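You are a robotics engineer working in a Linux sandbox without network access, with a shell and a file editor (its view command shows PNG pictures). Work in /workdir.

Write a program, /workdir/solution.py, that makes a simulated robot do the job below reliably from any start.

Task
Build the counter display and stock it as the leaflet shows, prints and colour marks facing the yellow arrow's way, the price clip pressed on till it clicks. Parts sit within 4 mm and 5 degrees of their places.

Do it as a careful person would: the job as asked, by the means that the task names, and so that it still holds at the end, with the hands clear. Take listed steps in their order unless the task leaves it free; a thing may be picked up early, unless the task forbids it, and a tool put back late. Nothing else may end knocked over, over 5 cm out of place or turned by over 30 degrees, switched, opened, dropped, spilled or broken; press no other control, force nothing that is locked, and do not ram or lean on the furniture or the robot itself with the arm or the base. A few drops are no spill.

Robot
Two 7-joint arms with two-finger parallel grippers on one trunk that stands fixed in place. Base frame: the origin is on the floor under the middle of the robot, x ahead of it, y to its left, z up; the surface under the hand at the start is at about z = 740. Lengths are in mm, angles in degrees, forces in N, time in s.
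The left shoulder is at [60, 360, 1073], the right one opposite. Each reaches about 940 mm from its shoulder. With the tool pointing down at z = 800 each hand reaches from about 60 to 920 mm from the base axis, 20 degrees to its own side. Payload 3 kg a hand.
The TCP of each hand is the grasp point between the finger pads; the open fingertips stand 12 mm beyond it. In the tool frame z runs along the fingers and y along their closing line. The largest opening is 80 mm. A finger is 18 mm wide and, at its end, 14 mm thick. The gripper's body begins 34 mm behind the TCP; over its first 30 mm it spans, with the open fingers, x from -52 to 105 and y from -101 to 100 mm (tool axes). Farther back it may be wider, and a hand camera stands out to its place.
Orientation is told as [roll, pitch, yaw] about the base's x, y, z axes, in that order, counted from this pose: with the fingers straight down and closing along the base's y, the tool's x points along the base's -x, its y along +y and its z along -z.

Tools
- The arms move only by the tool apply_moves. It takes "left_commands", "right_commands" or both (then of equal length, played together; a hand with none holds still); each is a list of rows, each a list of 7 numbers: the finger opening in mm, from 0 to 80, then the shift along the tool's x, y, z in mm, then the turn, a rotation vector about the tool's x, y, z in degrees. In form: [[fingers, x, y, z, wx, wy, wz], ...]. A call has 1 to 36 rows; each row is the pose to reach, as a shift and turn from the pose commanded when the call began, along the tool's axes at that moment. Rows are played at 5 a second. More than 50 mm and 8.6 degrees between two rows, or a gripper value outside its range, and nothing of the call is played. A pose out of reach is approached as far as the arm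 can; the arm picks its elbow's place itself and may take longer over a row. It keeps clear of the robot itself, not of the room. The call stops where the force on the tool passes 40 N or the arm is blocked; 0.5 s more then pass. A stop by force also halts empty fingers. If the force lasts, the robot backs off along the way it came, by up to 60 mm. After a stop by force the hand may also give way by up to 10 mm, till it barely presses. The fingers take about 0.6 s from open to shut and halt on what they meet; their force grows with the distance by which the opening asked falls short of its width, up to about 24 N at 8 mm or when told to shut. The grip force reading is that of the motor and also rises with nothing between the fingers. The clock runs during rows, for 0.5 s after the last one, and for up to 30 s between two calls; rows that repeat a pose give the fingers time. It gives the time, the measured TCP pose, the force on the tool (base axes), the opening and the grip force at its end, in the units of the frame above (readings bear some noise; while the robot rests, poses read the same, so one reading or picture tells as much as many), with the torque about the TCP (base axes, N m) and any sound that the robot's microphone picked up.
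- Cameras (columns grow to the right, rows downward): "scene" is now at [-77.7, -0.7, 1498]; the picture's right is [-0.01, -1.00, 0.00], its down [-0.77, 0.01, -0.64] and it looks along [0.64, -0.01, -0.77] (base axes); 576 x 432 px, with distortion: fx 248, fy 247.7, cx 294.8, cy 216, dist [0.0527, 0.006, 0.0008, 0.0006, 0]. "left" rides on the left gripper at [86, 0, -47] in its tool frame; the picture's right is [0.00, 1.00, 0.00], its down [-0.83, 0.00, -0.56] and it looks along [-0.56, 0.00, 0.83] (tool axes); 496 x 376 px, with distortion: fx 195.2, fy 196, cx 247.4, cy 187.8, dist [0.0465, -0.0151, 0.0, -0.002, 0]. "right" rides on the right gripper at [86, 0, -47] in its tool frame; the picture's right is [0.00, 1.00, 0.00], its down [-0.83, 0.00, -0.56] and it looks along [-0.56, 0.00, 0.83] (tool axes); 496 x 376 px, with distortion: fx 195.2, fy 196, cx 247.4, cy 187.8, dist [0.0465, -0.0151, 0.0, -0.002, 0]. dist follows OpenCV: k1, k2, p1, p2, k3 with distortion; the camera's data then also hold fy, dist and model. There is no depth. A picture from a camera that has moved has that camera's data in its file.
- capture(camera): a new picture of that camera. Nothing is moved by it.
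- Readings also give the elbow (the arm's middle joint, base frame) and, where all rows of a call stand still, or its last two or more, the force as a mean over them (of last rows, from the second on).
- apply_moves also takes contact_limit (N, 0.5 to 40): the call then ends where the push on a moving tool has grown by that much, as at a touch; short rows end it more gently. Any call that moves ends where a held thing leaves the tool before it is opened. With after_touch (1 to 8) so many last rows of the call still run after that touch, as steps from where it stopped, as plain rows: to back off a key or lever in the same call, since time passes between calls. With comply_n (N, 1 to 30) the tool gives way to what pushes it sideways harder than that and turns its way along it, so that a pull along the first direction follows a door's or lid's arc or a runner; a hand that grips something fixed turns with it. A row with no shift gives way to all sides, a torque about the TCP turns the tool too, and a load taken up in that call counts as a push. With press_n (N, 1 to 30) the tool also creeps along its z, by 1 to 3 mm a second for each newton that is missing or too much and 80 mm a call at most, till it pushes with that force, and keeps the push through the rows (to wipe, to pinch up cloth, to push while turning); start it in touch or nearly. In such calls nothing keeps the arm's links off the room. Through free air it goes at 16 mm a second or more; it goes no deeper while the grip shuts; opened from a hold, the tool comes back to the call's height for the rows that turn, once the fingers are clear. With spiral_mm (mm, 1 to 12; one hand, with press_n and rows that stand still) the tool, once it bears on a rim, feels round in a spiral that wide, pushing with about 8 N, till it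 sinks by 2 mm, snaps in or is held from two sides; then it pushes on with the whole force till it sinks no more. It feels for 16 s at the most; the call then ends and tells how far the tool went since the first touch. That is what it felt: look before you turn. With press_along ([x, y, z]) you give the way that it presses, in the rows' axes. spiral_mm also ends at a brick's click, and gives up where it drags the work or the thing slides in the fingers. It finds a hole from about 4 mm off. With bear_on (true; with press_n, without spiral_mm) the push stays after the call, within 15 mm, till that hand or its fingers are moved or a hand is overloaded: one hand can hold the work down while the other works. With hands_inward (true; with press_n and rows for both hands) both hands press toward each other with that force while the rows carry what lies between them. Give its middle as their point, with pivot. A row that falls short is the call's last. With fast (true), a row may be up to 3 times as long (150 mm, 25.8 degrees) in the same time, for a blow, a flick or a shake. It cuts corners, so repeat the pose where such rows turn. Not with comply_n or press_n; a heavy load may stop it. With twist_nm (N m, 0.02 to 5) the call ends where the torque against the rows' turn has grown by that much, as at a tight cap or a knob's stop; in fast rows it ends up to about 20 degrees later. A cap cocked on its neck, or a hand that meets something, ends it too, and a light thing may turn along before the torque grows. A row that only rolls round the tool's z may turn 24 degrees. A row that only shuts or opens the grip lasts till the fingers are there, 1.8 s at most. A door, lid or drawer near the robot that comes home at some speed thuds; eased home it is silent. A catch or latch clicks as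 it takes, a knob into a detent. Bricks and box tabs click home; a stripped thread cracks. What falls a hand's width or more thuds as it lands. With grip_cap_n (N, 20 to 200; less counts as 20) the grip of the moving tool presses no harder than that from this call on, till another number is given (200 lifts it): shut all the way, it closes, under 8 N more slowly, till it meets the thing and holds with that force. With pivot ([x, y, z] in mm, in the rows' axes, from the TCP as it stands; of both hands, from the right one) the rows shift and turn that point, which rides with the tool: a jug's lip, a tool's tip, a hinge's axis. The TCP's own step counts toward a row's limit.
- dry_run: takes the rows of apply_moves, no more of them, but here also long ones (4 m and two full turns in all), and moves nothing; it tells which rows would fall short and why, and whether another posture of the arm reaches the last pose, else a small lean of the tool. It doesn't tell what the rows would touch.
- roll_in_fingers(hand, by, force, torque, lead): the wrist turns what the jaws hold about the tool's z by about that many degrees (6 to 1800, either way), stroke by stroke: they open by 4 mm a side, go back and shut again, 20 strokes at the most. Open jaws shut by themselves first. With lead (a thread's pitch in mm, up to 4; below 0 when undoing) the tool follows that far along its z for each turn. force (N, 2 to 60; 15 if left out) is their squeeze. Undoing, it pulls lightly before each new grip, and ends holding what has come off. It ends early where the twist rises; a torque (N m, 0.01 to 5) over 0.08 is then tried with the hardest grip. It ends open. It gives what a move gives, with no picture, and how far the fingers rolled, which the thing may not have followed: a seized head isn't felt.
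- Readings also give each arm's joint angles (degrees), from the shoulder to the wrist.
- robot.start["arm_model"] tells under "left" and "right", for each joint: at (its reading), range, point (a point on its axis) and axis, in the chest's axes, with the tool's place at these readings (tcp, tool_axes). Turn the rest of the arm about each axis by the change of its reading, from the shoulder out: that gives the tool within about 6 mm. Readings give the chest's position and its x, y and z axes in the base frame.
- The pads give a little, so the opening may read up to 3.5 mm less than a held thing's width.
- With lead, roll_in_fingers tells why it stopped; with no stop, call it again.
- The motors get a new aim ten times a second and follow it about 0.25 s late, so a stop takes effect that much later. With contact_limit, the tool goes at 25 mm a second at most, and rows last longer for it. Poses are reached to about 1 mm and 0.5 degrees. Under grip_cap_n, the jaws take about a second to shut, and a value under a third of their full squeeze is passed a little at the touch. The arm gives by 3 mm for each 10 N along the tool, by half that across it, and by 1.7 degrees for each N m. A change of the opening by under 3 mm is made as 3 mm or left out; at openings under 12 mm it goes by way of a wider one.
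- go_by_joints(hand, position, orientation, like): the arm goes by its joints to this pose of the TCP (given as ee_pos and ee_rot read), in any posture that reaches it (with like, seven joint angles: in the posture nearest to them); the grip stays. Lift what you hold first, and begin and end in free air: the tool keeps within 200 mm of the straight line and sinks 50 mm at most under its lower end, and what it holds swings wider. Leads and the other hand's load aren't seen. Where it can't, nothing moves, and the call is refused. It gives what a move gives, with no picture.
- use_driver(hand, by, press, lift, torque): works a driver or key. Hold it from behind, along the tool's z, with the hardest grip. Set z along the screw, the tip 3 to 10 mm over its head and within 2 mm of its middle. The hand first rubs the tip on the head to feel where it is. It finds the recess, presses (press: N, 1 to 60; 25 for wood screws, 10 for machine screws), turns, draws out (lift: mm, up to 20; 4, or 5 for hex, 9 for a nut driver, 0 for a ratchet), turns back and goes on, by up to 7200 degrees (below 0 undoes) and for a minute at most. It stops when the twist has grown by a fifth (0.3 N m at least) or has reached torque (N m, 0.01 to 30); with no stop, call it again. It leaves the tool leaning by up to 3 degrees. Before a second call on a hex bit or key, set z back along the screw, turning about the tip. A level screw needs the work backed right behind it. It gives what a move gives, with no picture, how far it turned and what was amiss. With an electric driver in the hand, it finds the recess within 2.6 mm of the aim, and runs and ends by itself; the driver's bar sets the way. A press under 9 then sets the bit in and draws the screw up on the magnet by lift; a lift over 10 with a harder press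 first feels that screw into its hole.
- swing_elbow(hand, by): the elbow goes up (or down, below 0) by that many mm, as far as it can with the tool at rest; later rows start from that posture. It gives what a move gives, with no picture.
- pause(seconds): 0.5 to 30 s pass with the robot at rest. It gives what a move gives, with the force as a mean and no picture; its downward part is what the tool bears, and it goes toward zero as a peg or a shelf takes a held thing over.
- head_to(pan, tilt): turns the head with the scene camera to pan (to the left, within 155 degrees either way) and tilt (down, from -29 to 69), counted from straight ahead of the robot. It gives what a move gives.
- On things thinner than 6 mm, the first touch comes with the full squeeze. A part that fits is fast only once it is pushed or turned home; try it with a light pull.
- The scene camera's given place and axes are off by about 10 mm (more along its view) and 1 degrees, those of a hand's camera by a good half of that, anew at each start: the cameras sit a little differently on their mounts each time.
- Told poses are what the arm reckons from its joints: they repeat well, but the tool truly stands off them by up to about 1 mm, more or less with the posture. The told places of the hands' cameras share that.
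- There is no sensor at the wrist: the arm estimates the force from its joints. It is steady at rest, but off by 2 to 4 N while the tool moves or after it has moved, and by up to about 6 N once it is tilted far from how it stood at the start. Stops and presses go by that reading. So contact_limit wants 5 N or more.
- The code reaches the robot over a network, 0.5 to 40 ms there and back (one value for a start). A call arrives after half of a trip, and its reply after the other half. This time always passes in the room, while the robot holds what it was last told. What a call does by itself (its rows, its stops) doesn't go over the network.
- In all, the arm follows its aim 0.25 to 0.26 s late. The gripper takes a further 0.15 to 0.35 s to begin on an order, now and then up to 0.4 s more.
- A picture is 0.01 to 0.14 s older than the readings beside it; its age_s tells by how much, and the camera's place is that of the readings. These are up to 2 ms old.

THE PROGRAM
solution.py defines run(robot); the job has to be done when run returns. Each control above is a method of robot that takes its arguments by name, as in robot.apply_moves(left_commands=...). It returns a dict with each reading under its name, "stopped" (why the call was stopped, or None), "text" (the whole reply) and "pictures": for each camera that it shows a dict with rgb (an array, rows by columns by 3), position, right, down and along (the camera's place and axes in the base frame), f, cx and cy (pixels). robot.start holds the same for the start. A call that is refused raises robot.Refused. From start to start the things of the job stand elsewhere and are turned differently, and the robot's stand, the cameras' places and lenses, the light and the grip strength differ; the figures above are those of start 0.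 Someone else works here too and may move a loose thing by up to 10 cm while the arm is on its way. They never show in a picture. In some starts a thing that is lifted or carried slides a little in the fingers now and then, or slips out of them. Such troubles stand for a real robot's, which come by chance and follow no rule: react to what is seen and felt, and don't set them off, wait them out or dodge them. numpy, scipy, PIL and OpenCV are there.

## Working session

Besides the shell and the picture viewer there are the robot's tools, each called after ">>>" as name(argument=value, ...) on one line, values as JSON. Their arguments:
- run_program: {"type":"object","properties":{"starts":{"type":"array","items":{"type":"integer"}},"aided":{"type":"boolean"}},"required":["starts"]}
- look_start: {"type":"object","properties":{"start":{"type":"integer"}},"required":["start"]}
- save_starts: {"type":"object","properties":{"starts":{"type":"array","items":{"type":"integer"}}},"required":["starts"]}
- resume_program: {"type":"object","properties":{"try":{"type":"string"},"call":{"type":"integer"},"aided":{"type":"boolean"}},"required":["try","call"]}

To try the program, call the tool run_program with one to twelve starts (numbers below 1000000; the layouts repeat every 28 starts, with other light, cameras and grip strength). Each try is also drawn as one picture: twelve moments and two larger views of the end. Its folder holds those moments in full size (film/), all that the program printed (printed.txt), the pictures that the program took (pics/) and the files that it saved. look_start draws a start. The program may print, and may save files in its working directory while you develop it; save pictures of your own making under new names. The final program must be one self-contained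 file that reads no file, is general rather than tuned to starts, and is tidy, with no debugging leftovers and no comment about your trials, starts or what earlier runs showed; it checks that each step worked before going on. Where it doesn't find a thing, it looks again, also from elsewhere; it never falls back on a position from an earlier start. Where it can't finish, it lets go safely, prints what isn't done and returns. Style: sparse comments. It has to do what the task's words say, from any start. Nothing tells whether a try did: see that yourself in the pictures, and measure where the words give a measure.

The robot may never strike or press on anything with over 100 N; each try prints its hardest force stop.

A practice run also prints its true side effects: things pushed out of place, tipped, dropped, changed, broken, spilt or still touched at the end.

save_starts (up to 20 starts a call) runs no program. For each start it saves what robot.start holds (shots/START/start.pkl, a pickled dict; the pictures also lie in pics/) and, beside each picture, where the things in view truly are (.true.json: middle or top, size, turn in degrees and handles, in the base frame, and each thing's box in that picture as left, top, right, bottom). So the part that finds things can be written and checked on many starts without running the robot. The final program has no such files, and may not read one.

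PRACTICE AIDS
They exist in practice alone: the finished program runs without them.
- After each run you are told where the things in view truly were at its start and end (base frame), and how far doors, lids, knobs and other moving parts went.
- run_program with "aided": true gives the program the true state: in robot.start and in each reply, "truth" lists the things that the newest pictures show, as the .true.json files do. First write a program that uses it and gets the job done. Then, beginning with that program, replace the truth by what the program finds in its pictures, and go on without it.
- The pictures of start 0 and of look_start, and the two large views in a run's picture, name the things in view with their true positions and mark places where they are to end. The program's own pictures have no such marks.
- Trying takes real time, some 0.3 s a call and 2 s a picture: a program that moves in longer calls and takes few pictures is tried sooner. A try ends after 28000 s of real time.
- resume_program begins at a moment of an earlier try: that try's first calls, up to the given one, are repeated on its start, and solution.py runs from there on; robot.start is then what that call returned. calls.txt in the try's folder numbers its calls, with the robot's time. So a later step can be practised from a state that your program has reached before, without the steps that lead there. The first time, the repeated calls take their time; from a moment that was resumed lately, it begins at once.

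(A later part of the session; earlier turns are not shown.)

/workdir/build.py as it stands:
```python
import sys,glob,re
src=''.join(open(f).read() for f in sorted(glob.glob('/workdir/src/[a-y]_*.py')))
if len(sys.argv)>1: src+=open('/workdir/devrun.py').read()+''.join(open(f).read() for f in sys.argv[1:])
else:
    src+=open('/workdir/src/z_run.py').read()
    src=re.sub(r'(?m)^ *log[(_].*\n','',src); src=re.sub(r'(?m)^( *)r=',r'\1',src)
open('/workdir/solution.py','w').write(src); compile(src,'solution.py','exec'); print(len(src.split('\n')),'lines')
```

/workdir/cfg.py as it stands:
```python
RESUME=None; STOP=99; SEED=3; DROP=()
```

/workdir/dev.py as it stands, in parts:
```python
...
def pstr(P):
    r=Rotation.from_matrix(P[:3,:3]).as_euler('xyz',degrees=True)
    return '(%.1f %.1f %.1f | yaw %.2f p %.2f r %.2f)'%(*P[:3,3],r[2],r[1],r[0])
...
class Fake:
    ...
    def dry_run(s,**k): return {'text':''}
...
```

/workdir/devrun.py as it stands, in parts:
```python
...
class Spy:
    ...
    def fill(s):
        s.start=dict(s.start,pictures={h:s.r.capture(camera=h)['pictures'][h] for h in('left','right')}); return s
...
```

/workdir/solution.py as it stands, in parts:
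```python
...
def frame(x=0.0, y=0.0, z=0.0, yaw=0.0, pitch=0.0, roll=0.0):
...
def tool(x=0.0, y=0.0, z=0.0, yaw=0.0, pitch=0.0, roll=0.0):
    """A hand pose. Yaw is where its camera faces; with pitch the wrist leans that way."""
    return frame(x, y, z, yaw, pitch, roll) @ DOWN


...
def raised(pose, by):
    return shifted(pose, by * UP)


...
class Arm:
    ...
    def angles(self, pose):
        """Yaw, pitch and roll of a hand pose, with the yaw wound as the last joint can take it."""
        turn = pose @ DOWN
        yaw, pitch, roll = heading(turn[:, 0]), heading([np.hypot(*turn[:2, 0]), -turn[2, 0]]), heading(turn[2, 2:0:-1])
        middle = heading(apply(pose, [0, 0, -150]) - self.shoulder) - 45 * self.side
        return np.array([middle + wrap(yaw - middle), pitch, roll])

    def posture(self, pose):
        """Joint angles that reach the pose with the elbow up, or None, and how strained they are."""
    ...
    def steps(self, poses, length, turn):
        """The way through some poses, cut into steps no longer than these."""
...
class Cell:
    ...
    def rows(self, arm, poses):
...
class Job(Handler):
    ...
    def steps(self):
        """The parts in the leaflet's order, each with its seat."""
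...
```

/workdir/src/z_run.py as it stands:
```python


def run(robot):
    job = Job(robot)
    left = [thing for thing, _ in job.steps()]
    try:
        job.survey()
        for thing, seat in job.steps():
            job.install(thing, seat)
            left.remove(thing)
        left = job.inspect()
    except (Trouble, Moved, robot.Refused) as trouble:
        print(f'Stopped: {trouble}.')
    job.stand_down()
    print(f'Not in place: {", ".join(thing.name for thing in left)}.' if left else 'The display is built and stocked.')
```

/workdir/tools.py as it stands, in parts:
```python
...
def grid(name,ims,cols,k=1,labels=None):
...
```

View /workdir/runs/042_start123/film.png

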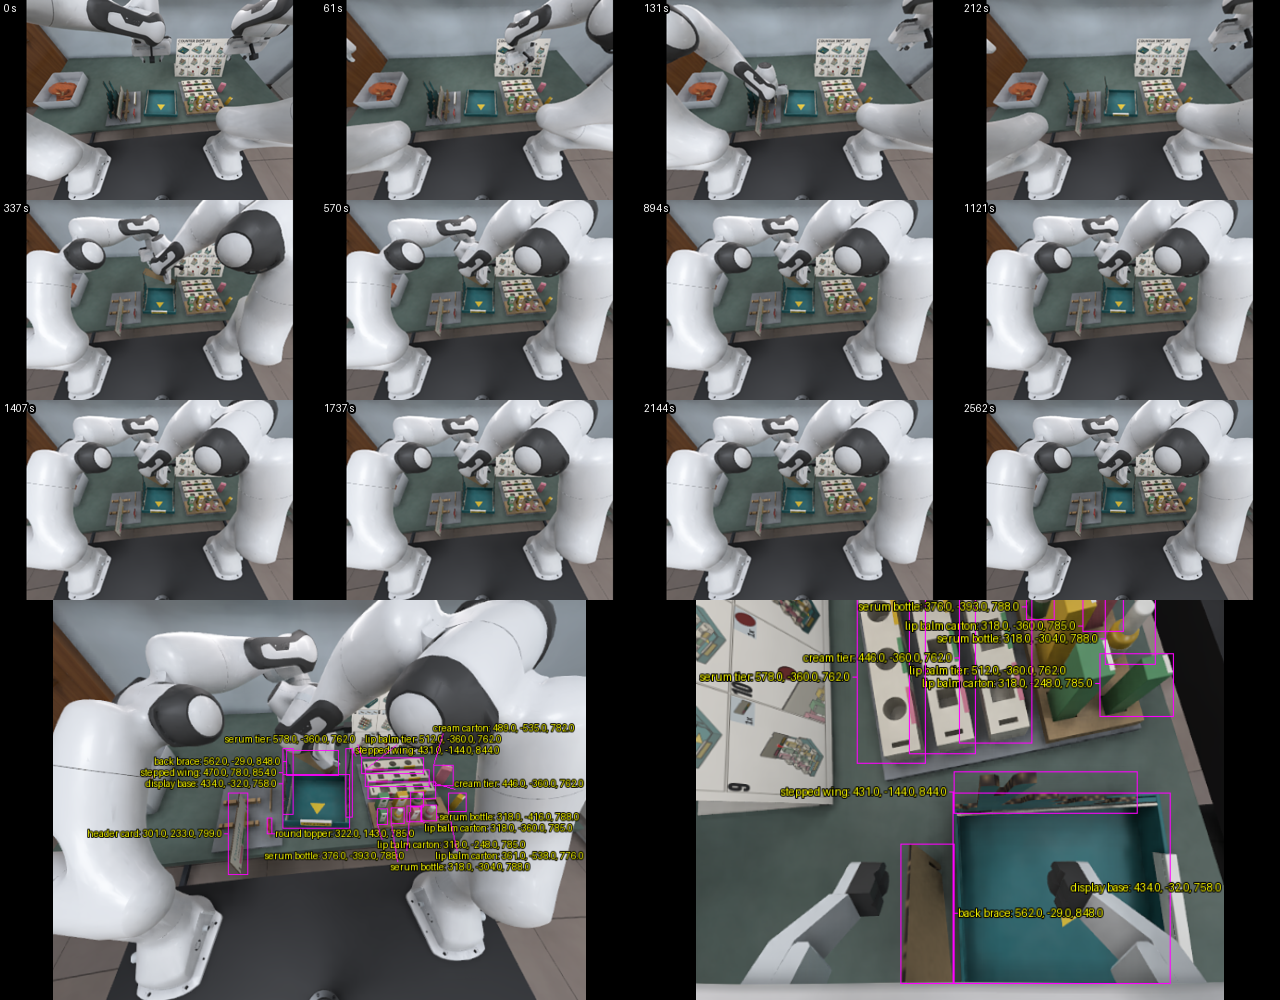

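```bash
cd /workdir; cat tools.py; ls runs/042_start123/pics/*.png | xargs -n1 basename | tr '\n' ' '; echo; awk '{printf "%s:%s:%s ", $1,$2,substr($4,1,1)}' runs/042_start123/calls.txt | cut -c1-5200 | fold -w 250; ls runs/042_start123/film
```

```text
import pickle, cv2, numpy as np, json
def ld(s): return pickle.load(open(f'/workdir/shots/{s}/start.pkl','rb'))
def sv(name,rgb,k=1,crop=None,rot=False):
    if crop: rgb=rgb[crop[1]:crop[3],crop[0]:crop[2]]
    if rot: rgb=rgb[::-1,::-1]
    im=cv2.resize(np.ascontiguousarray(rgb),None,fx=k,fy=k,interpolation=cv2.INTER_CUBIC)
    cv2.imwrite(f'/workdir/v/{name}.png',im[...,::-1])
def grid(name,ims,cols,k=1,labels=None):
    out=[]
    for i,im in enumerate(ims):
        im=cv2.resize(np.ascontiguousarray(im),None,fx=k,fy=k,interpolation=cv2.INTER_CUBIC)
        if labels: cv2.putText(im,str(labels[i]),(5,22),0,0.7,(255,0,0),2)
        out.append(im)
    H=max(o.shape[0] for o in out);W=max(o.shape[1] for o in out)
    out=[np.pad(o,((0,H-o.shape[0]),(0,W-o.shape[1]),(0,0))) for o in out]
    while len(out)%cols: out.append(out[0]*0)
    sv(name,np.vstack([np.hstack(out[i:i+cols]) for i in range(0,len(out),cols)]))
def shots(run): return {n:dict(p,cam=c,read=r,truth=t) for n,c,p,t,r in pickle.load(open(f'/workdir/runs/{run}/shots.pkl','rb'))}
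000_left.png 000_right.png 000_scene.png 005_left.png 009_right.png 012_left.png 019_left.png 022_left.png 026_left.png 031_left.png 034_left.png 040_right.png 044_right.png 047_right.png 052_right.png 055_right.png 059_right.png 066_right.png 086_left.png 099_right.png 100_left.png 115_left.png 127_left.png 137_right.png 138_left.png 143_right.png 144_left.png 148_left.png 158_left.png 168_right.png 169_left.png 174_right.png 175_left.png 179_left.png 187_right.png 200_left.png 201_right.png 207_left.png 210_left.png 220_left.png 221_right.png 223_left.png 224_right.png 227_left.png 228_right.png 237_left.png 238_right.png 
1:1.2:a 2:2.4:a 3:2.4:d 4:4.5:a 5:4.5:c 6:4.6:d 7:6.7:a 8:6.7:c 9:6.8:d 10:9.8:a 11:9.8:c 12:17.4:d 13:19.8:a 14:19.8:d 15:22.6:a 16:22.6:c 17:22.7:d 18:26.3:a 19:26.3:c 20:26.4:d 21:30.3:a 22:30.4:c 23:30.6:d 24:34.9:a 25:38.1:a 26:38.1:c 27:38.2:d 
28:40.8:a 29:40.8:c 30:41.5:d 31:44.5:a 32:44.5:d 33:48.1:a 34:48.1:c 35:48.2:d 36:51.3:a 37:51.4:c 38:51.5:d 39:55.8:a 40:55.9:c 41:56.0:d 42:60.7:a 43:62.2:a 44:62.3:c 45:62.5:d 46:64.2:a 47:64.3:c 48:64.4:d 49:68.4:a 50:68.4:c 51:88.3:d 52:90.0:a 
53:90.1:d 54:94.6:a 55:94.7:c 56:95.6:a 57:99.2:a 58:100.5:a 59:105.7:a 60:106.6:a 61:108.0:a 62:109.4:a 63:110.6:a 64:110.7:d 65:115.1:a 66:116.6:a 67:116.7:d 68:118.2:a 69:118.3:d 70:123.9:a 71:123.9:c 72:124.8:a 73:128.4:a 74:129.7:a 75:131.1:a 76
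:131.1:d 77:136.1:a 78:138.7:a 79:138.8:d 80:143.9:a 81:145.1:a 82:145.1:c 83:145.2:c 84:146.9:a 85:149.5:a 86:150.8:a 87:152.7:a 88:153.8:p 89:154.7:a 90:155.7:a 91:156.6:a 92:157.6:a 93:158.9:a 94:160.3:a 95:161.5:a 96:161.5:c 97:162.0:d 98:167.2:a
 99:168.2:a 100:168.2:d 101:172.4:a 102:172.5:d 103:173.8:a 104:173.9:d 105:176.4:a 106:176.5:c 107:177.4:a 108:180.9:a 109:182.3:a 110:183.6:a 111:183.7:d 112:187.5:a 113:187.9:d 114:191.8:a 115:191.9:c 116:191.9:c 117:193.8:a 118:197.7:a 119:198.7:
a 120:198.7:c 121:198.8:c 122:201.3:a 123:202.7:a 124:203.8:a 125:203.9:c 126:204.3:d 127:208.0:a 128:208.1:d 129:211.6:a 130:211.8:d 131:212.7:a 132:212.8:d 133:215.1:a 134:215.1:c 135:216.0:a 136:220.0:a 137:221.3:a 138:222.7:a 139:222.8:d 140:228.
6:a 141:229.2:d 142:233.4:a 143:233.4:c 144:233.4:c 145:235.6:a 146:239.5:a 147:240.5:a 148:240.5:c 149:240.6:c 150:243.2:a 151:244.6:a 152:245.8:a 153:245.8:c 154:246.4:d 155:250.7:a 156:250.9:d 157:252.7:a 158:252.8:d 159:258.5:a 160:258.6:c 161:25
9.6:a 162:263.2:a 163:264.5:a 164:265.9:a 165:266.0:d 166:272.0:a 167:274.3:a 168:274.4:d 169:279.5:a 170:280.7:a 171:280.7:c 172:280.8:c 173:287.8:d 174:292.6:a 175:294.1:d 176:295.9:a 177:295.9:c 178:297.0:d 179:298.7:a 180:298.8:c 181:299.2:d 182:
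306.7:a 183:307.8:a 184:307.9:d 185:313.2:a 186:313.6:d 187:318.8:a 188:320.3:a 189:320.3:c 190:320.4:c 191:328.4:a 192:328.4:c 193:328.5:c 194:337.0:a 195:337.0:c 196:337.1:c 197:345.7:a 198:346.8:p 199:347.6:a 200:348.7:p 201:349.7:a 202:350.7:p 20
3:351.7:a 204:353.0:a 205:353.1:c 206:353.1:c 207:360.9:a 208:361.9:p 209:363.8:a 210:375.0:s 211:385.4:s 212:394.7:s 213:404.3:s 214:414.6:s 215:424.9:s 216:434.0:s 217:443.4:s 218:453.2:s 219:462.6:s 220:472.0:s 221:481.4:s 222:491.8:s 223:502.2:s 
224:512.4:s 225:522.3:s 226:528.5:s 227:535.3:s 228:542.1:s 229:552.9:s 230:562.5:s 231:570.0:s 232:581.5:s 233:593.0:s 234:603.9:s 235:613.3:s 236:622.6:s 237:631.6:s 238:640.8:s 239:649.5:s 240:658.3:s 241:666.6:s 242:675.5:s 243:686.1:s 244:696.1:
s 245:706.9:s 246:716.8:s 247:727.2:s 248:736.6:s 249:745.3:s 250:752.2:s 251:759.1:s 252:766.4:s 253:773.9:s 254:781.0:s 255:787.6:s 256:794.5:s 257:801.2:s 258:809.0:s 259:816.9:s 260:824.5:s 261:832.2:s 262:840.5:s 263:848.2:s 264:855.8:s 265:863.
2:s 266:870.5:s 267:878.1:s 268:885.9:s 269:893.8:s 270:901.4:s 271:909.0:s 272:917.2:s 273:925.2:s 274:933.3:s 275:941.5:s 276:949.6:s 277:957.8:s 278:966.1:s 279:974.2:s 280:982.2:s 281:990.4:s 282:998.2:s 283:1005.2:s 284:1012.5:s 285:1019.8:s 286
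:1026.8:s 287:1034.0:s 288:1041.2:s 289:1048.6:s 290:1056.0:s 291:1063.4:s 292:1071.0:s 293:1078.7:s 294:1086.3:s 295:1094.3:s 296:1102.2:s 297:1110.2:s 298:1121.2:s 299:1130.1:s 300:1138.8:s 301:1148.7:s 302:1159.3:s 303:1169.8:s 304:1180.0:s 305:11
90.3:s 306:1200.2:s 307:1209.5:s 308:1218.3:s 309:1227.1:s 310:1236.4:s 311:1246.0:s 312:1255.7:s 313:1264.9:s 314:1271.2:s 315:1277.8:s 316:1284.5:s 317:1294.7:s 318:1304.4:s 319:1311.0:s 320:1320.6:s 321:1329.4:s 322:1338.0:s 323:1346.6:s 324:1355.
0:s 325:1363.2:s 326:1371.6:s 327:1380.2:s 328:1388.9:s 329:1397.6:s 330:1406.6:s 331:1417.1:s 332:1426.8:s 333:1437.3:s 334:1446.8:s 335:1457.2:s 336:1466.1:s 337:1474.4:s 338:1481.2:s 339:1488.2:s 340:1495.3:s 341:1502.5:s 342:1509.8:s 343:1516.8:s
 344:1524.0:s 345:1531.0:s 346:1539.0:s 347:1546.3:s 348:1553.6:s 349:1561.1:s 350:1569.3:s 351:1576.7:s 352:1584.0:s 353:1591.4:s 354:1598.8:s 355:1606.7:s 356:1614.6:s 357:1622.6:s 358:1631.0:s 359:1639.0:s 360:1647.6:s 361:1656.0:s 362:1664.9:s 36
3:1673.8:s 364:1682.7:s 365:1691.7:s 366:1700.8:s 367:1709.8:s 368:1718.9:s 369:1727.9:s 370:1736.6:s 371:1744.5:s 372:1752.6:s 373:1760.4:s 374:1768.2:s 375:1776.1:s 376:1783.6:s 377:1791.2:s 378:1799.1:s 379:1806.6:s 380:1814.2:s 381:1821.8:s 382:1
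829.6:s 383:1837.4:s 384:1845.5:s 385:1853.6:s 386:1864.4:s 387:1874.3:s 388:1883.6:s 389:1893.5:s 390:1903.8:s 391:1913.5:s 392:1923.7:s 393:1933.9:s 394:1942.8:s 395:1951.2:s 396:1959.9:s 397:1968.8:s 398:1977.9:s 399:1987.2:s 400:1997.1:s 401:2006
.0:s 402:2012.0:s 403:2018.7:s 404:2025.3:s 405:2035.7:s 406:2044.8:s 407:2051.0:s 408:2060.1:s 409:2068.4:s 410:2077.1:s 411:2085.6:s 412:2094.1:s 413:2102.6:s 414:2111.0:s 415:2119.4:s 416:2127.6:s 417:2135.6:s 418:2144.0:s 419:2153.8:s 420:2162.8:
s 421:2172.5:s 422:2182.0:s 423:2192.5:s 424:2201.8:s 425:2210.4:s 426:2217.2:s 427:2224.2:s 428:2231.4:s 429:2238.8:s 430:2246.1:s 431:2253.3:s 432:2260.3:s 433:2266.9:s 434:2274.4:s 435:2281.8:s 436
00_0s.png
01_61s.png
02_131s.png
03_212s.png
04_337s.png
05_570s.png
06_894s.png
07_1121s.png
08_1407s.png
09_1737s.png
10_2144s.png
11_2562s.png
```

```bash
cd /workdir; cat > fp.py <<'E'
"""python fp.py RUN_startN cols k name... : grid of a run's saved pictures"""
import sys,cv2,glob
from tools import grid
run,cols,k,*names=sys.argv[1:]
fs=[glob.glob(f'runs/{run}/pics/{n}*.png')[0] for n in names]
grid('a',[cv2.imread(f)[::-1,::-1,::-1] for f in fs],int(cols),float(k),labels=[f.split('/')[-1][:-4] for f in fs])
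E
python fp.py 042_start123 4 0.8 179 187 200 201 207 210 220 221 223 224 227 228 237 238
```

```text
(no output)
```

View /workdir/v/a.png

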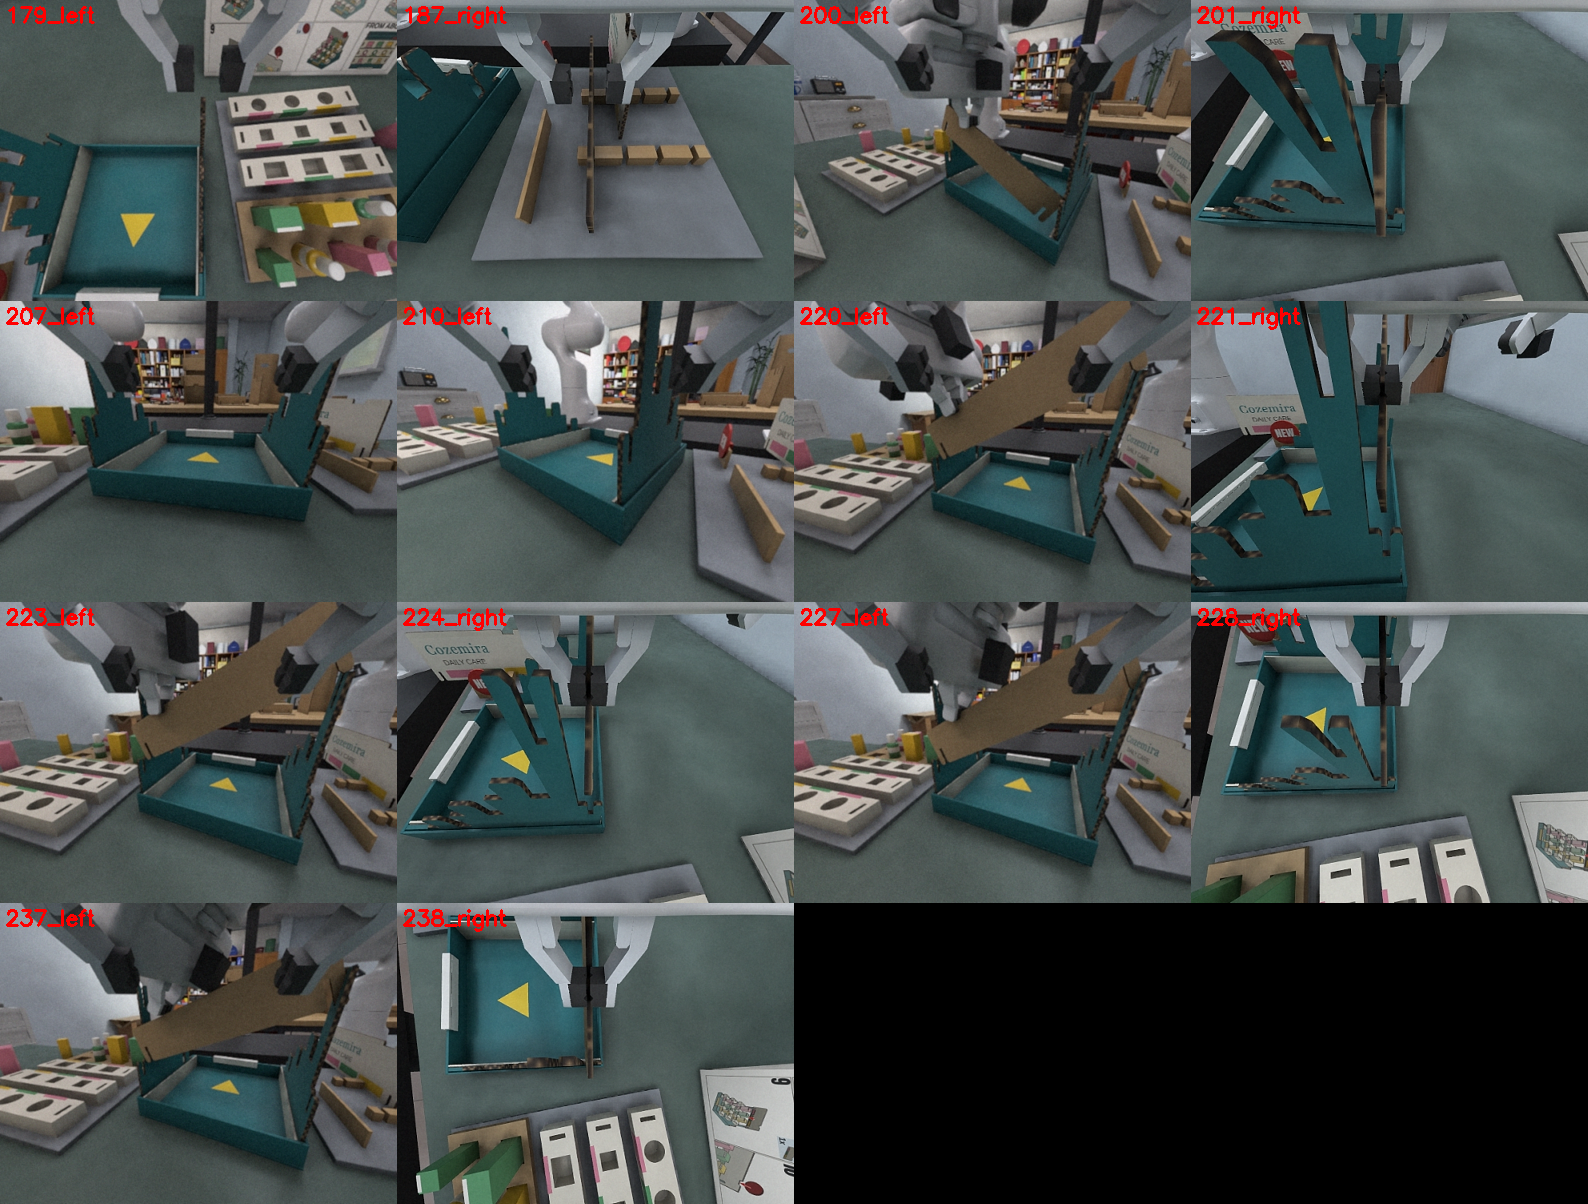

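View /workdir/runs/042_start127/film.png

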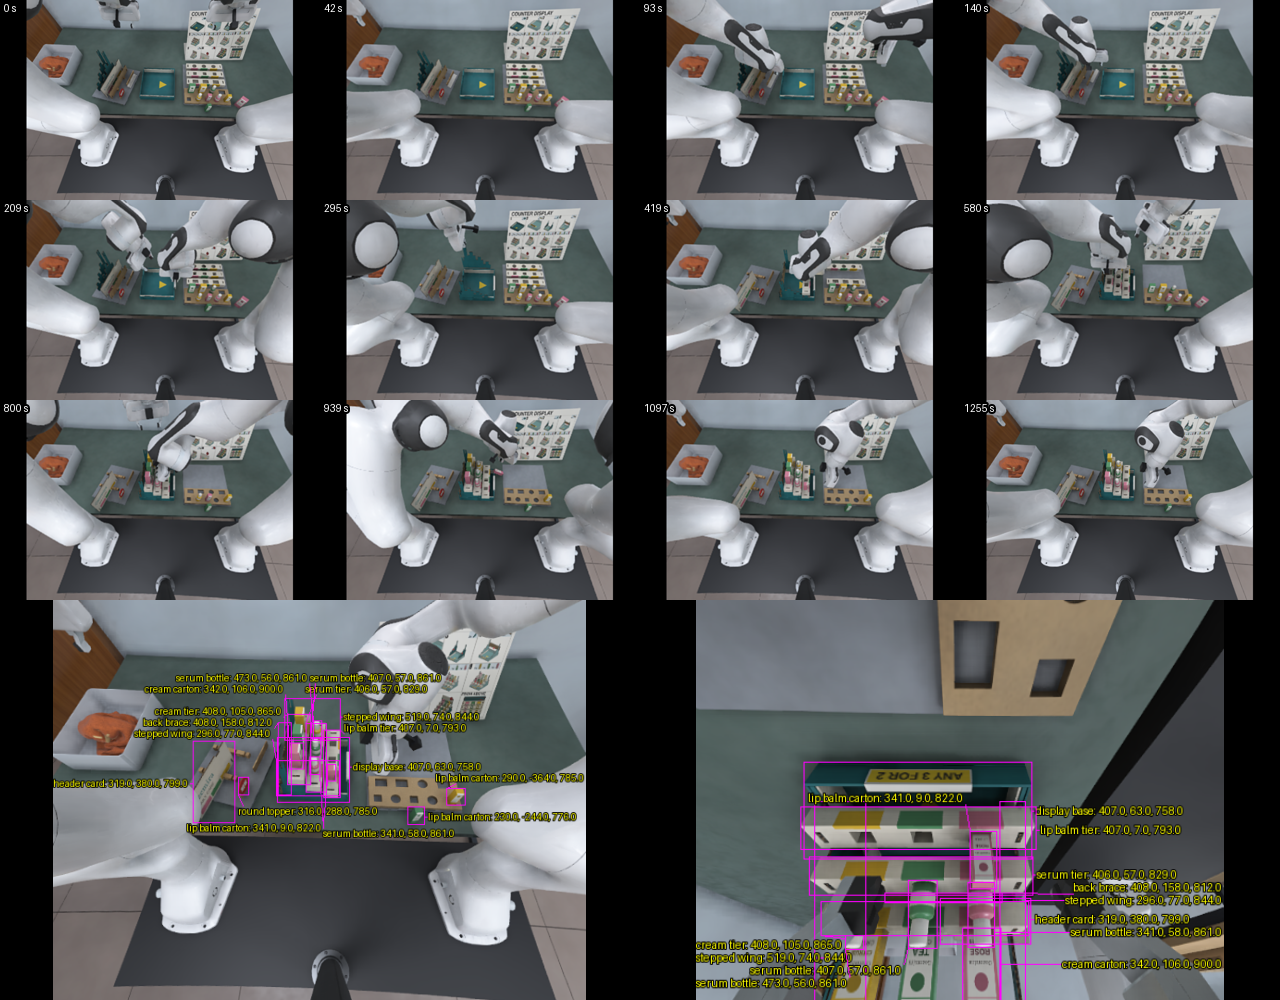

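```bash
cd /workdir; ls runs/042_start127/pics/*.png | xargs -n1 basename | tail -32 | tr '\n' ' '; echo; awk '{printf "%s", substr($4,1,1)} NR%100==0{print " ",$1,$2}' runs/042_start127/calls.txt | sed -n 5,12p; cat src/e_arm.py
```

```text
493_right.png 497_left.png 498_right.png 503_right.png 511_right.png 521_left.png 522_right.png 526_left.png 527_right.png 532_right.png 539_left.png 552_right.png 555_right.png 559_right.png 562_right.png 570_right.png 582_left.png 583_right.png 587_left.png 588_right.png 592_right.png 604_left.png 618_right.png 621_right.png 624_right.png 628_right.png 635_right.png 647_left.png 648_right.png 653_left.png 654_right.png 658_right.png 
acdadadacaaaadadaccaaaccaaacdadadacaaaadaadaaccaaaccaaacdaadadacaaaadadaaccaaaccaaacdadadacaaaadapad  500 828.1
adacdacdacdacdaadadacaaaadaadaaccaaaccaaacdadaagdadaacaaaadapadadacdacdacdaacdadadacaaaadaadaaccaapa  600 1010.6
ccaaacdaddddaadddddddddddddddddddddddddddddddddddddddddddddddddddddddddddddddddddddddddddddddddddddd  700 1040.2
ddddddddddddddddddddddddddddddddddddddddddddddddddddddddddddaddddddddsddddddddddddsddddddddddddsdddd  800 1057.7
ddddddddsddddddddddddsddddddddddddsddddddddddddsddddddddddddsddddddddddddsddddddddddddsdddddddddddds  900 1066.7
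ddddddddddddsddddddddddddsddddddddddddsddddddddddddsddddddddddddsddddddddddddsddddddddddddsddddddddd  1000 1074.7
dddsddddddddddddsddddddddddddsddddddddddddsddddddddddddsddddddddddddsddddddddddddsdddddacddddddddsdd  1100 1087.2
ddddddddddsddddddddddddsddddddddddddsddddddddddddsddddddddddddsddddddddddddsddddddddddddsddddddddddd  1200 1094.9


# ---------------------------------------------------------------- the arms

CAMERA = np.array([86.0, 0.0, -47.0])
CAMERA_DIP = 56.0


class Arm:
    """One arm: its kinematics, its latest readings and what it holds."""

    def __init__(self, name, start):
        self.name, self.side = name, 1 if name == 'left' else -1
        model = start['arm_model'][name]
        chest, rest = np.eye(4), np.eye(4)
        chest[:3, :3], chest[:3, 3] = np.array(start['chest axes']).T, start['chest position']
        rest[:3, :3], rest[:3, 3] = np.array(model['tool_axes']).T, model['tcp']
        self.rest, self.zero = chest @ rest, np.array(model['at'])
        self.points, self.axes = apply(chest, model['point']), np.array(model['axis']) @ chest[:3, :3].T
        self.axes /= np.linalg.norm(self.axes, axis=1)[:, None]
        self.cross = np.cross(np.eye(3), self.axes[:, None])
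        self.low, self.high = np.array(model['range']).T
        self.shoulder = self.points[0]
        self.mount = np.eye(4)
        self.held = self.grip = self.width = None
        self.misses = []
        self.asked = min(80.0, start[f'{name}_grip_width'])
        self.read(start)
        self.aim, self.moves = self.pose, 0
        self.camera = inv(self.pose) @ camera_pose(start['pictures'][name])

    def read(self, reply):
        self.settle(tool(*reply[f'{self.name}_ee_pos'], *reply[f'{self.name}_ee_rot'][::-1]))
        self.joints = np.array(reply[f'{self.name}_joint angles'], float)
        self.opening = reply[f'{self.name}_grip_width']
        self.force = np.array(reply[f'{self.name}_wrist_force'], float)

    def settle(self, pose):
        self.pose = pose
        if self.held:
            self.held.pose = pose @ self.grip

    def release(self):
        thing, self.held = self.held, None
        thing.shape = thing.usual
        return thing

    def hand(self, pose=None, opening=None):
        opening = self.opening if opening is None else opening
        return Thing(self.name, hand_shape(round(opening)), self.pose if pose is None else pose)

    def links(self, joints):
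        """The tool's pose and each joint's point and axis."""
        angle = np.radians(joints - self.zero)[:, None, None]
        turns = np.tile(np.eye(4), (7, 1, 1))
        turns[:, :3, :3] += np.sin(angle) * self.cross + (1 - np.cos(angle)) * self.cross @ self.cross
        turns[:, :3, 3] = self.points - (turns[:, :3, :3] @ self.points[..., None])[..., 0]
        for i in range(1, 7):
            turns[i] = turns[i - 1] @ turns[i]
        spin = turns[:, :3, :3]
        return (turns[6] @ self.rest, (spin @ self.points[..., None])[..., 0] + turns[:, :3, 3],
                (spin @ self.axes[..., None])[..., 0])

    def forearm(self, joints):
        _, points, axes = self.links(joints)
        along = points[4] - points[3]
        across = np.cross(axes[5], along) * self.side
        turn = np.c_[along, np.cross(across, along), across]
        pose = frame(*points[4])
        pose[:3, :3] = turn / np.linalg.norm(turn, axis=0)
        return Thing('forearm', forearm_shape(), pose)

    def angles(self, pose):
        """Yaw, pitch and roll of a hand pose, with the yaw wound as the last joint can take it."""
        turn = pose @ DOWN
        yaw, pitch, roll = heading(turn[:, 0]), heading([np.hypot(*turn[:2, 0]), -turn[2, 0]]), heading(turn[2, 2:0:-1])
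        middle = heading(apply(pose, [0, 0, -150]) - self.shoulder) - 45 * self.side
        return np.array([middle + wrap(yaw - middle), pitch, roll])

    def posture(self, pose):
        """Joint angles that reach the pose with the elbow up, or None, and how strained they are."""
        ahead = heading(apply(pose, [0, 0, -150]) - self.shoulder)
        joints = np.array([-self.side * ahead, 15, 0, 110, 0, 60, self.side * (self.angles(pose)[0] - ahead)], float)
        for _ in range(40):
            now, points, axes = self.links(joints)
            error = np.r_[(pose[:3, 3] - now[:3, 3]) / 300,
                          cv2.Rodrigues(pose[:3, :3] @ now[:3, :3].T)[0].ravel()]
            near = np.exp((self.low - joints) / 9), np.exp((joints - self.high) / 9)
            if np.abs(error).max() < 0.002:
                return joints, float((near[0] + near[1]).sum() * 4 + (joints[2] / 70) ** 2 + (joints[4] / 110) ** 2)
            jacobian = np.r_[np.cross(axes, now[:3, 3] - points).T / 300, axes.T]
            ease = 1 / (1 + 12 * (near[0] + near[1]))
            inverse = (jacobian * ease).T @ np.linalg.inv((jacobian * ease) @ jacobian.T + 1e-3 * np.eye(6))
            wish = 0.25 * (near[0] - near[1]) - 0.2 * np.radians(joints) * [0, 0, 1, 0, 0, 0, 0]
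            step = np.degrees(inverse @ (error - jacobian @ wish) + wish)
            joints = np.clip(joints + step * min(1, 25 / np.abs(step).max()), self.low + 3, self.high - 3)
        return None, np.inf

    def eased(self, pose):
        """A pose, leant toward the shoulder as far as it takes to reach it."""
        ahead = frame(*pose[:3, 3], heading(pose[:3, 3] - self.shoulder))
        leant = (ahead @ frame(pitch=-lean) @ inv(ahead) @ pose for lean in (0, 8, 16, 24, 32))
        return next((option for option in leant if self.posture(option)[1] < 2.5), pose)

    def steps(self, poses, length, turn):
        """The way through some poses, cut into steps no longer than these."""
        out = []
        for start, end in zip(poses, poses[1:]):
            first, last = self.angles(start), self.angles(end)
            count = int(np.ceil(max(np.linalg.norm(end[:3, 3] - start[:3, 3]) / length,
                                    np.abs(last - first).sum() / turn, 1e-3)))
            out += [tool(*(start[:3, 3] + s * (end[:3, 3] - start[:3, 3])), *(first + s * (last - first)))
                    for s in np.arange(1, count + 1) / count]
        return out


def watching(target, distance, azimuth, dip):
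    """The hand pose whose camera looks at the target."""
    pose = tool(0, 0, 0, azimuth, dip - CAMERA_DIP)
    return shifted(pose, target - distance * frame(0, 0, 0, azimuth, dip)[:3, 0] - apply(pose, CAMERA))
```

```bash
cd /workdir; cp solution.py final_try2.py; cp -r src src_bak4; sed -n 598,616p runs/042_start127/calls.txt | tr '\n' ';'; cat > x6.py <<'E'
def run(robot):
    J=Job(Spy(robot).fill()); a=J.right
    print('joints',a.joints,'range',a.low,a.high); print('pose',pstr(a.pose),'angles',a.angles(a.pose),'own ik',a.posture(a.pose)); print('left',pstr(J.left.pose))
    for name,ps in (('up20',[raised(a.aim,20)]),('up100',[raised(a.aim,100)]),('up200',[raised(a.aim,200)]),('back',[a.aim@frame(0,0,-100)]),('park',[raised(a.aim,200),tool(430,-570,1140)])):
        print(name,robot.dry_run(**J.rows(a,a.steps([a.aim,*ps],2000,70)))['text'][:500])
E
python build.py cfg.py devstate.py x6.py
```

```text
598 1008.7 s apply_moves;599 1009.7 s pause;600 1010.6 s apply_moves;601 1010.6 s capture;602 1010.6 s capture;603 1013.4 s apply_moves;604 1014.8 s apply_moves;605 1015.9 s apply_moves;606 1015.9 s capture;607 1018.9 s dry_run;608 1023.3 s apply_moves;609 1023.4 s dry_run;610 1023.4 s dry_run;611 1023.5 s dry_run;612 1023.5 s dry_run;613 1028.6 s apply_moves;614 1030.3 s apply_moves;615 1030.3 s dry_run;616 1030.3 s dry_run;2671 lines
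```

>>> resume_program(try="042_start127", call=612)

```text
start 127: the program ran to its end; ended at 1024 s after 7 calls; force stops 0; side effects: none; picture: runs/043_start127/film.png
truly, at the start (base frame, mm): display base middle [411.0, 61.0, 758.0], turned -1.0 degrees; stepped wing middle [433.0, 422.0, 849.0], turned -104.0 degrees; stepped wing middle [425.0, 390.0, 849.0], turned -104.0 degrees; back brace middle [407.0, 322.0, 777.0], turned -14.0 degrees; header card middle [416.0, 356.0, 799.0], turned -14.0 degrees; round topper middle [316.0, 288.0, 785.0], turned -14.0 degrees; lip balm tier middle [486.0, -255.0, 762.0], turned -91.0 degrees; lip balm carton middle [292.0, -252.0, 785.0], turned -91.0 degrees; lip balm carton middle [230.0, -244.0, 776.0], turned -83.0 degrees; lip balm carton middle [290.0, -364.0, 785.0], turned -91.0 degrees; serum tier middle [552.0, -257.0, 762.0], turned -91.0 degrees; serum bottle middle [291.0, -308.0, 788.0], turned -91.0 degrees; serum bottle middle [349.0, -286.0, 788.0], turned -91.0 degrees; serum bottle middle [293.0, -196.0, 788.0], turned -91.0 degrees; cream tier middle [420.0, -254.0, 762.0], turned -91.0 degrees; cream carton middle [268.0, -439.0, 782.0], turned -135.0 degrees
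truly, at the end (base frame, mm): display base middle [407.0, 63.0, 758.0], turned -1.0 degrees; stepped wing middle [519.0, 74.0, 844.0], turned -1.0 degrees; stepped wing middle [296.0, 77.0, 844.0], turned -1.0 degrees; back brace middle [408.0, 158.0, 812.0], turned -1.0 degrees; header card middle [319.0, 380.0, 799.0], turned -14.0 degrees; round topper middle [316.0, 288.0, 785.0], turned -14.0 degrees; lip balm tier middle [407.0, 7.0, 793.0], turned -1.0 degrees; lip balm carton middle [341.0, 9.0, 822.0], turned -1.0 degrees; lip balm carton middle [230.0, -244.0, 776.0], turned -83.0 degrees; lip balm carton middle [290.0, -364.0, 785.0], turned -91.0 degrees; serum tier middle [406.0, 57.0, 829.0], turned -1.0 degrees; serum bottle middle [341.0, 58.0, 861.0], turned -174.0 degrees; serum bottle middle [407.0, 57.0, 861.0], turned -162.0 degrees; serum bottle middle [473.0, 56.0, 861.0], turned 134.0 degrees; cream tier middle [408.0, 105.0, 865.0], turned -1.0 degrees; cream carton middle [342.0, 106.0, 900.0], turned -1.0 degrees
joints [-104.9   25.5  128.   143.3  163.9  -32.7 -197.5] range [-164.  -99. -164.    6. -164.  -33. -209.] [164.  99. 164. 174. 164. 179. 119.]
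pose (379.0 -237.1 1001.9 | -128.1 23.5 -179.8) angles [ 51.9 -23.5  -0.2] own ik (array([ -0.2, -43.4,  22.5, 171. ,  47.4,  38.8, -67.7]), 3.1650406246288885)
left (554.3 8.1 954.1 | 0.2 36.2 180.0)
up20 right hand would fall short: row 1 (row 1: joint 5, 6 at its end (1 is at the shoulder); short by 19.0 mm and 0.0 degrees; another posture of the arm reaches the last pose)
up100 right hand would fall short: row 1 (row 1: joint 5, 6 at its end (1 is at the shoulder); short by 98.0 mm and 0.0 degrees; another posture of the arm reaches the last pose)
up200 right hand would fall short: row 1 (row 1: joint 5, 6 at its end (1 is at the shoulder); short by 198.0 mm and 0.0 degrees; another posture of the arm reaches the last pose)
back right hand would fall short: row 1 (row 1: joint 5, 6 at its end (1 is at the shoulder); short by 98.0 mm and 0.0 degrees; another posture of the arm reaches the last pose)
park right hand would fall short: row 1, 2, 3 (row 1: joint 5, 6 at its end (1 is at the shoulder); short by 198.0 mm and 0.0 degrees; another posture of the arm reaches the last pose)
```

```bash
cd /workdir; cp final_try2.py solution.py; sed -n 1,215p src/h_plan.py
```

```text
# ---------------------------------------------------------------- choosing how to hold things

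Grasp = collections.namedtuple('Grasp', 'pose width opening cost touch', defaults=(False,))
Plan = collections.namedtuple('Plan', 'cost arm grasp pick place')
LEANS = (0, 15, -15, 30, -30, 45, -45)
PUSH_GAP = 7.0


def from_above(places, yaws, width, opening, leans=LEANS, cost=0.0):
    return [Grasp(tool(x, y, z, yaw, lean), width, opening, cost + extra + (lean / 32) ** 2)
            for x, y, z, extra in places for yaw in yaws for lean in leans]


@functools.cache
def grasps_of(name):
    """Ways to hold a part, in its own frame."""
    if name.endswith('wing'):
        return from_above([(0, 63.5, 187, 0), (0, 63.5, 195, 1)], (90, -90), 4, 15)
    if name in ('header', 'brace'):
        top = 100 if name == 'header' else 56
        places = [(x, 0, top - z, (x / 50) ** 2 + 2 / z) for z in (8, 2)
                  for x in (0, -20, 20, -40, 40, -60, 55, *((-75, 75) if name == 'brace' else ()))]
        return from_above(places, (0, 180), 4, 22, cost=0.7) + from_above(places[:5], (0, 180), 4, 34)
    if name == 'topper':
        return from_above([(0, -3.9, 19, 0), (0, -3.9, 24, 2)], (0, 180), 3, 22)
    if name == 'rack':
        return from_above([(x, y, 15, 0) for x in (-50, 50) for y in (17.5, 52.5)], (90, -90), 16, 32, LEANS[:3])
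    if name == 'clip':
        return from_above([(x, 0, -2, abs(x) / 6) for x in (0, -12, 12, -24, 24)], (0, 180), 10.6, 26)
    if name.endswith('tier'):
        across = from_above([(x, 0, 23.5, (x / 35) ** 2) for x in (0, -20, 20, -40, 40)], (0, 180), 46, 52, LEANS[:5])
        web = {'cream tier': 28.4, 'serum tier': 42.2, 'lip balm tier': 42.4}[name]
        return across + from_above([(x, 0, 24, 0) for x in (-33, 33)], (90, -90), web, web + 9, (0, 8, -8), 20)
    width, depth, height = SIZES[name.split(' ', 1)[1]]
    sides = [(90, width), (-90, width), (0, depth), (180, depth)] if 'serum' not in name else [(0, 17.8)]
    most = 7.5 if 'serum' in name else 11
    ways = [(lean, deep, 0) for lean in (0, 9, -9, 18, -18, 30, -30) for deep in (most, 4.5)]
    ways += [(lean, most, back) for lean in (40, -40, 50, -50) for back in (0, 5, 9)]
    return [Grasp(tool(0, 0, height - deep, yaw, lean) @ frame(0, 0, -back), size, size + 14,
                  ((lean + 8) / 32) ** 2 + back / 6 + (most - deep) / 4) for yaw, size in sides for lean, deep, back in ways]


def lying_grasps(face_up):
    """Ways to hold the price clip by its width: by its whole face, or by the lip on its back."""
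    side, width = (frame(0, 2.3, -11.5, roll=90), 23) if face_up else (frame(0, -1.2, -7.25, roll=-90), 14.5)
    return [Grasp(side @ tool(x, 0, tip_depth(lean), yaw, lean), width, width + 8, (lean / 25) ** 2 + (46 - abs(x)) / 15,
                  not face_up) for x in (-46, 46, -36, 36) for yaw in (0, 180) for lean in LEANS[:5]]


def pressing_grasps(thing):
    """Ways to set both fingertips on a lying thing, one behind the other along its length."""
    middle = apply(thing.pose, [0, 0, -7.25]) if thing.name == 'clip' else thing.middle
    top = inv(thing.pose) @ frame(*middle[:2], thing.corners[:, 2].max(), thing.bearing)
    turns = range(-75, 91, 15) if thing.name == 'topper' else (0, 3, -3, 6, -6, 10, -10)
    xs = [x for x in (0, -15, 15, -30, 30) if abs(x) < thing.shape.radius - 26]
    return [Grasp(top @ tool(x, 0, 0, yaw + turn, lean) @ frame(9 * np.sign(lean), 0, -12), 24, 24,
                  (lean / 25) ** 2 + abs(x) / 30 + min(abs(turn), 10) / 20)
            for x, yaw, turn, lean in itertools.product(xs, (90, -90), turns, (0, 5, -5, 12, -12, 22, -22, 35, -35))]


def pushing_grasps(way):
    """Ways to set the shut fingers before one end of the header."""
    return from_above([(-way * (137 + PUSH_GAP), 0, 98, 4)], (90, -90), 0, 0)


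def handles_of(name):
    """Blocks of a part that the fingers can span, each with the axis along which they close, some with a turn."""
    if name.endswith('wing'):
        return [((-2, 2, 54.1, 72.9, 140, 168), 1), ((-2, 2, -29.5, -9.5, 0, 98), 0), ((-2, 2, -93, 94, 0, 36), 0),
                ((-2, 2, -8, 4, 0, 72), 2), ((-2, 2, 19.5, 39.5, 110, 129), 1), ((-2, 2, -29.5, -9.5, 74, 93), 1),
                ((-2, 2, -58, -45, 0, 36), 2), ((-2, 2, 54.1, 72.9, 40, 200), 0)]
    if name in ('header', 'brace'):
        edges = ((-95, 95, -2, 2, 0, 56), 2) if name == 'brace' else ((87, 123, -2, 2, 93, 105), 0)
        return [((-123, 123, -2, 2, 0, 100 if name == 'header' else 56), 1), edges]
    if name == 'topper':
        return [*(((-27.8, 27.8, -5.4, -2.4, -4, 4), 0, 0, pitch) for pitch in range(0, 180, 15)),
                ((-10, 10, 0, 5.5, -25, -2), 0), ((-22, 22, -5.4, -2.4, 2, 22), 1)]
    if name == 'clip':
        return [((-55, 55, -5.3, -2.2, -23, 0), 2), ((-55, 55, 2.2, 5.3, -14.5, 0), 2), ((-55, 55, -5.3, 5.3, -14.5, 0), 1)]
    if name.endswith('tier'):
        return [((-105, 105, -23, 23, 0, 26), axis) for axis in (1, 2)]
    width, depth, height = np.multiply(SIZES[name.split(' ', 1)[1]], [0.5, 0.5, 1])
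    if name.endswith('serum'):
        return [((-4, 4, -13.8, 13.8, 0, 52), 1)]
    return [((-width, width, -depth, depth, 0, height), axis) for axis in range(2 + (height < 75))]


def way_up(pose):
    """The steepest way out of a grasp that keeps the fingers beside what they span."""
    way = UP - pose[2, 1] * pose[:3, 1]
    return way / np.linalg.norm(way)


def tip_depth(lean):
    return 12 * np.cos(np.radians(lean)) + 9 * abs(np.sin(np.radians(lean)))


def spins_of(thing, pose):
    """The turns about its own axis that make no difference to a thing, as far as they keep its y level."""
    if not thing.round:
        return [frame()]
    return [frame(yaw=heading(pose[2, :2]) + yaw) for yaw in range(0, 360, 30 if abs(pose[2, 2]) > 0.99 else 180)]


class Planner(Survey):
    """Chooses hands and grasps that are free and in reach at both ends of a move."""

    def access(self, arm, pose, opening, obstacles):
        """The cost of coming down to a hand pose; infinite if that can't be done."""
        spare = np.hypot(*(apply(pose, [0, 0, -150]) - self.other(arm).shoulder)[:2]) - 205
        if pose[2, 2] > -0.55 or abs(pose[2, 1]) > 0.65 or spare < 1:
            return np.inf
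        gap = self.clearance(arm, [pose], obstacles, opening)
        if gap < 1.2:
            return np.inf
        over = shifted(pose, 55 * way_up(pose))
        joints, strain = arm.posture(pose)
        strain = max(strain, arm.posture(over)[1])
        if strain > 4 or self.clearance(arm, [pose, over], obstacles, opening, enough=1.2) < 1.2:
            return np.inf
        room = gap_between(blocks_of([arm.forearm(joints)]), obstacles)
        if room < -3:
            return np.inf
        crossing = max(0, -pose[1, 3] * arm.side - 50) / 150
        failed = sum(6 * (apart(pose, miss)[0] < 12 and apart(pose, miss)[1] < 20) for miss in arm.misses)
        return strain + 3 / gap + (40 / spare) ** 2 + max(0, 30 - room) / 10 + crossing + failed + 8 * abs(pose[2, 1])

    def options(self, thing, pose, pairs, without=()):
        """For each (arm, grasp) that can hold the thing in this pose: the cost, and the pose with its best spin."""
        obstacles = self.obstacles(thing, *without)
        out = {}
        for number, (arm, grasp) in pairs.items():
            cost, best = min(((self.access(arm, pose @ spin @ grasp.pose, grasp.opening, obstacles), pose @ spin)
                              for spin in spins_of(thing, pose)), key=lambda option: option[0])
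            if cost < np.inf:
                out[number] = cost, best
        return out

    def pairs(self, thing, grasps=None):
        own = Thing('', thing.shape, frame())
        grasps = [g for g in (grasps_of(thing.name) if grasps is None else grasps)
                  if gap_between(blocks_of([Thing('', palm_shape(), g.pose)]), blocks_of([own])) > 2]
        return dict(enumerate(itertools.product(self.arms, grasps)))

    def plans(self, thing, goal, grasps=None, start=None):
        """Ways to take a thing straight to a goal, the best first."""
        pairs = self.pairs(thing, grasps)
        picks = self.options(thing, thing.pose if start is None else start, pairs)
        places = self.options(thing, goal, {n: pairs[n] for n in picks})
        return sorted((Plan(picks[n][0] + places[n][0] + pairs[n][1].cost, *pairs[n], picks[n][1], places[n][1])
                       for n in places), key=lambda plan: plan.cost)

    def feasible(self, thing, plan, hover=30):
        """Whether there is a free way for the whole of a plan, and the arm can follow it. Without hover the thing slides."""
        arm, grasp = plan.arm, plan.grasp
        pick, place = plan.pick @ grasp.pose, plan.place @ grasp.pose
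        there = next(self.routes(arm, arm.aim, shifted(pick, 50 * way_up(pick)), self.around(arm), grasp.opening), None)
        onward = self.routes(arm, raised(pick, 10), raised(place, hover), self.around(arm, thing), grasp.width,
                             (thing, inv(grasp.pose))) if hover else [[]]
        return there and any(self.in_reach(arm, [*there, pick, *way, place]) for way in itertools.islice(onward, 2))

    def choose(self, thing, plans, hover=30):
        """The first plan that works out; a twisted arm is straightened for it."""
        first, second = ([plan for plan in plans if (plan.arm is plans[0].arm) == same] for same in (True, False))
        for plan in first[:4] + second[:4] + first[4:16:2] + second[4:16:2]:
            self.park(self.other(plan.arm))
            if self.twisted(plan.arm):
                self.park(plan.arm)
            if self.feasible(thing, plan, hover):
                log('  plan',thing.name,plan.arm.name,'%.1f'%plan.cost,pstr(plan.grasp.pose@DOWN),'of',len(plans))
                return plan
        return None

    def bare(self, place, radius=55):
        """Whether the first pictures showed nothing but table top around a place."""
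        points = np.c_[np.vstack([circle(*place, radius, 12), circle(*place, radius / 2, 6)]), np.full(18, TABLE)]
        for view in self.overviews:
            pixels = view.project(points)
            fits = agreement(logarithm(view.sample(pixels[None])[0]), logarithm(PALETTE[MATERIAL['table']]))
            if view.inside(pixels).all() and np.percentile(fits, 15) > 0.45:
                return True
        return False

    def free_spots(self, thing):
        """Places on the table with room for a hand around them, the nearest first."""
        obstacles = blocks_of([t for t in self.things if t is not thing])
        room = Shape([box(-1, 1, -1, 1, 0, 130, 'hand')])
        places = np.mgrid[330:900:40, -640:640:40].reshape(2, -1).T
        places = list(places[within(self.table, places, thing.shape.radius + 25)])
        places.sort(key=lambda p: np.linalg.norm(p - thing.middle[:2]) + 0.7 * np.linalg.norm(p - self.base.middle[:2]))
        need = max(thing.shape.radius + 25, 70)
        for place in places:
            if gap_between(blocks_of([Thing('', room, frame(*place, TABLE))]), obstacles, 200) > need and self.bare(place):
                yield frame(*place, TABLE)

    def by_way_of(self, thing, goal, stops):
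        """Plans that set a thing down upright at one of the stops, from where another grasp can take it to its goal."""
        pairs = self.pairs(thing)
        picks, places = self.options(thing, thing.pose, pairs), self.options(thing, goal, pairs)
        plans = []
        for count, stop in enumerate(stops):
            if not picks or (len(plans) > 6 and count > 16) or count > 120:
                break
            best = sorted(picks, key=lambda n: picks[n][0] + pairs[n][1].cost)[:10]
            firsts = self.options(thing, stop, {n: pairs[n] for n in best})
            best = sorted(places, key=lambda n: places[n][0] + pairs[n][1].cost)[:14]
            seconds = self.options(thing, stop, {n: pairs[n] for n in best}) if firsts else {}
            onward = min((seconds[n][0] + places[n][0] + pairs[n][1].cost for n in seconds), default=None)
            if seconds:
                plans += [Plan(picks[n][0] + firsts[n][0] + pairs[n][1].cost + onward, *pairs[n], picks[n][1], firsts[n][1])
                          for n in firsts]
        return sorted(plans, key=lambda plan: plan.cost)
```

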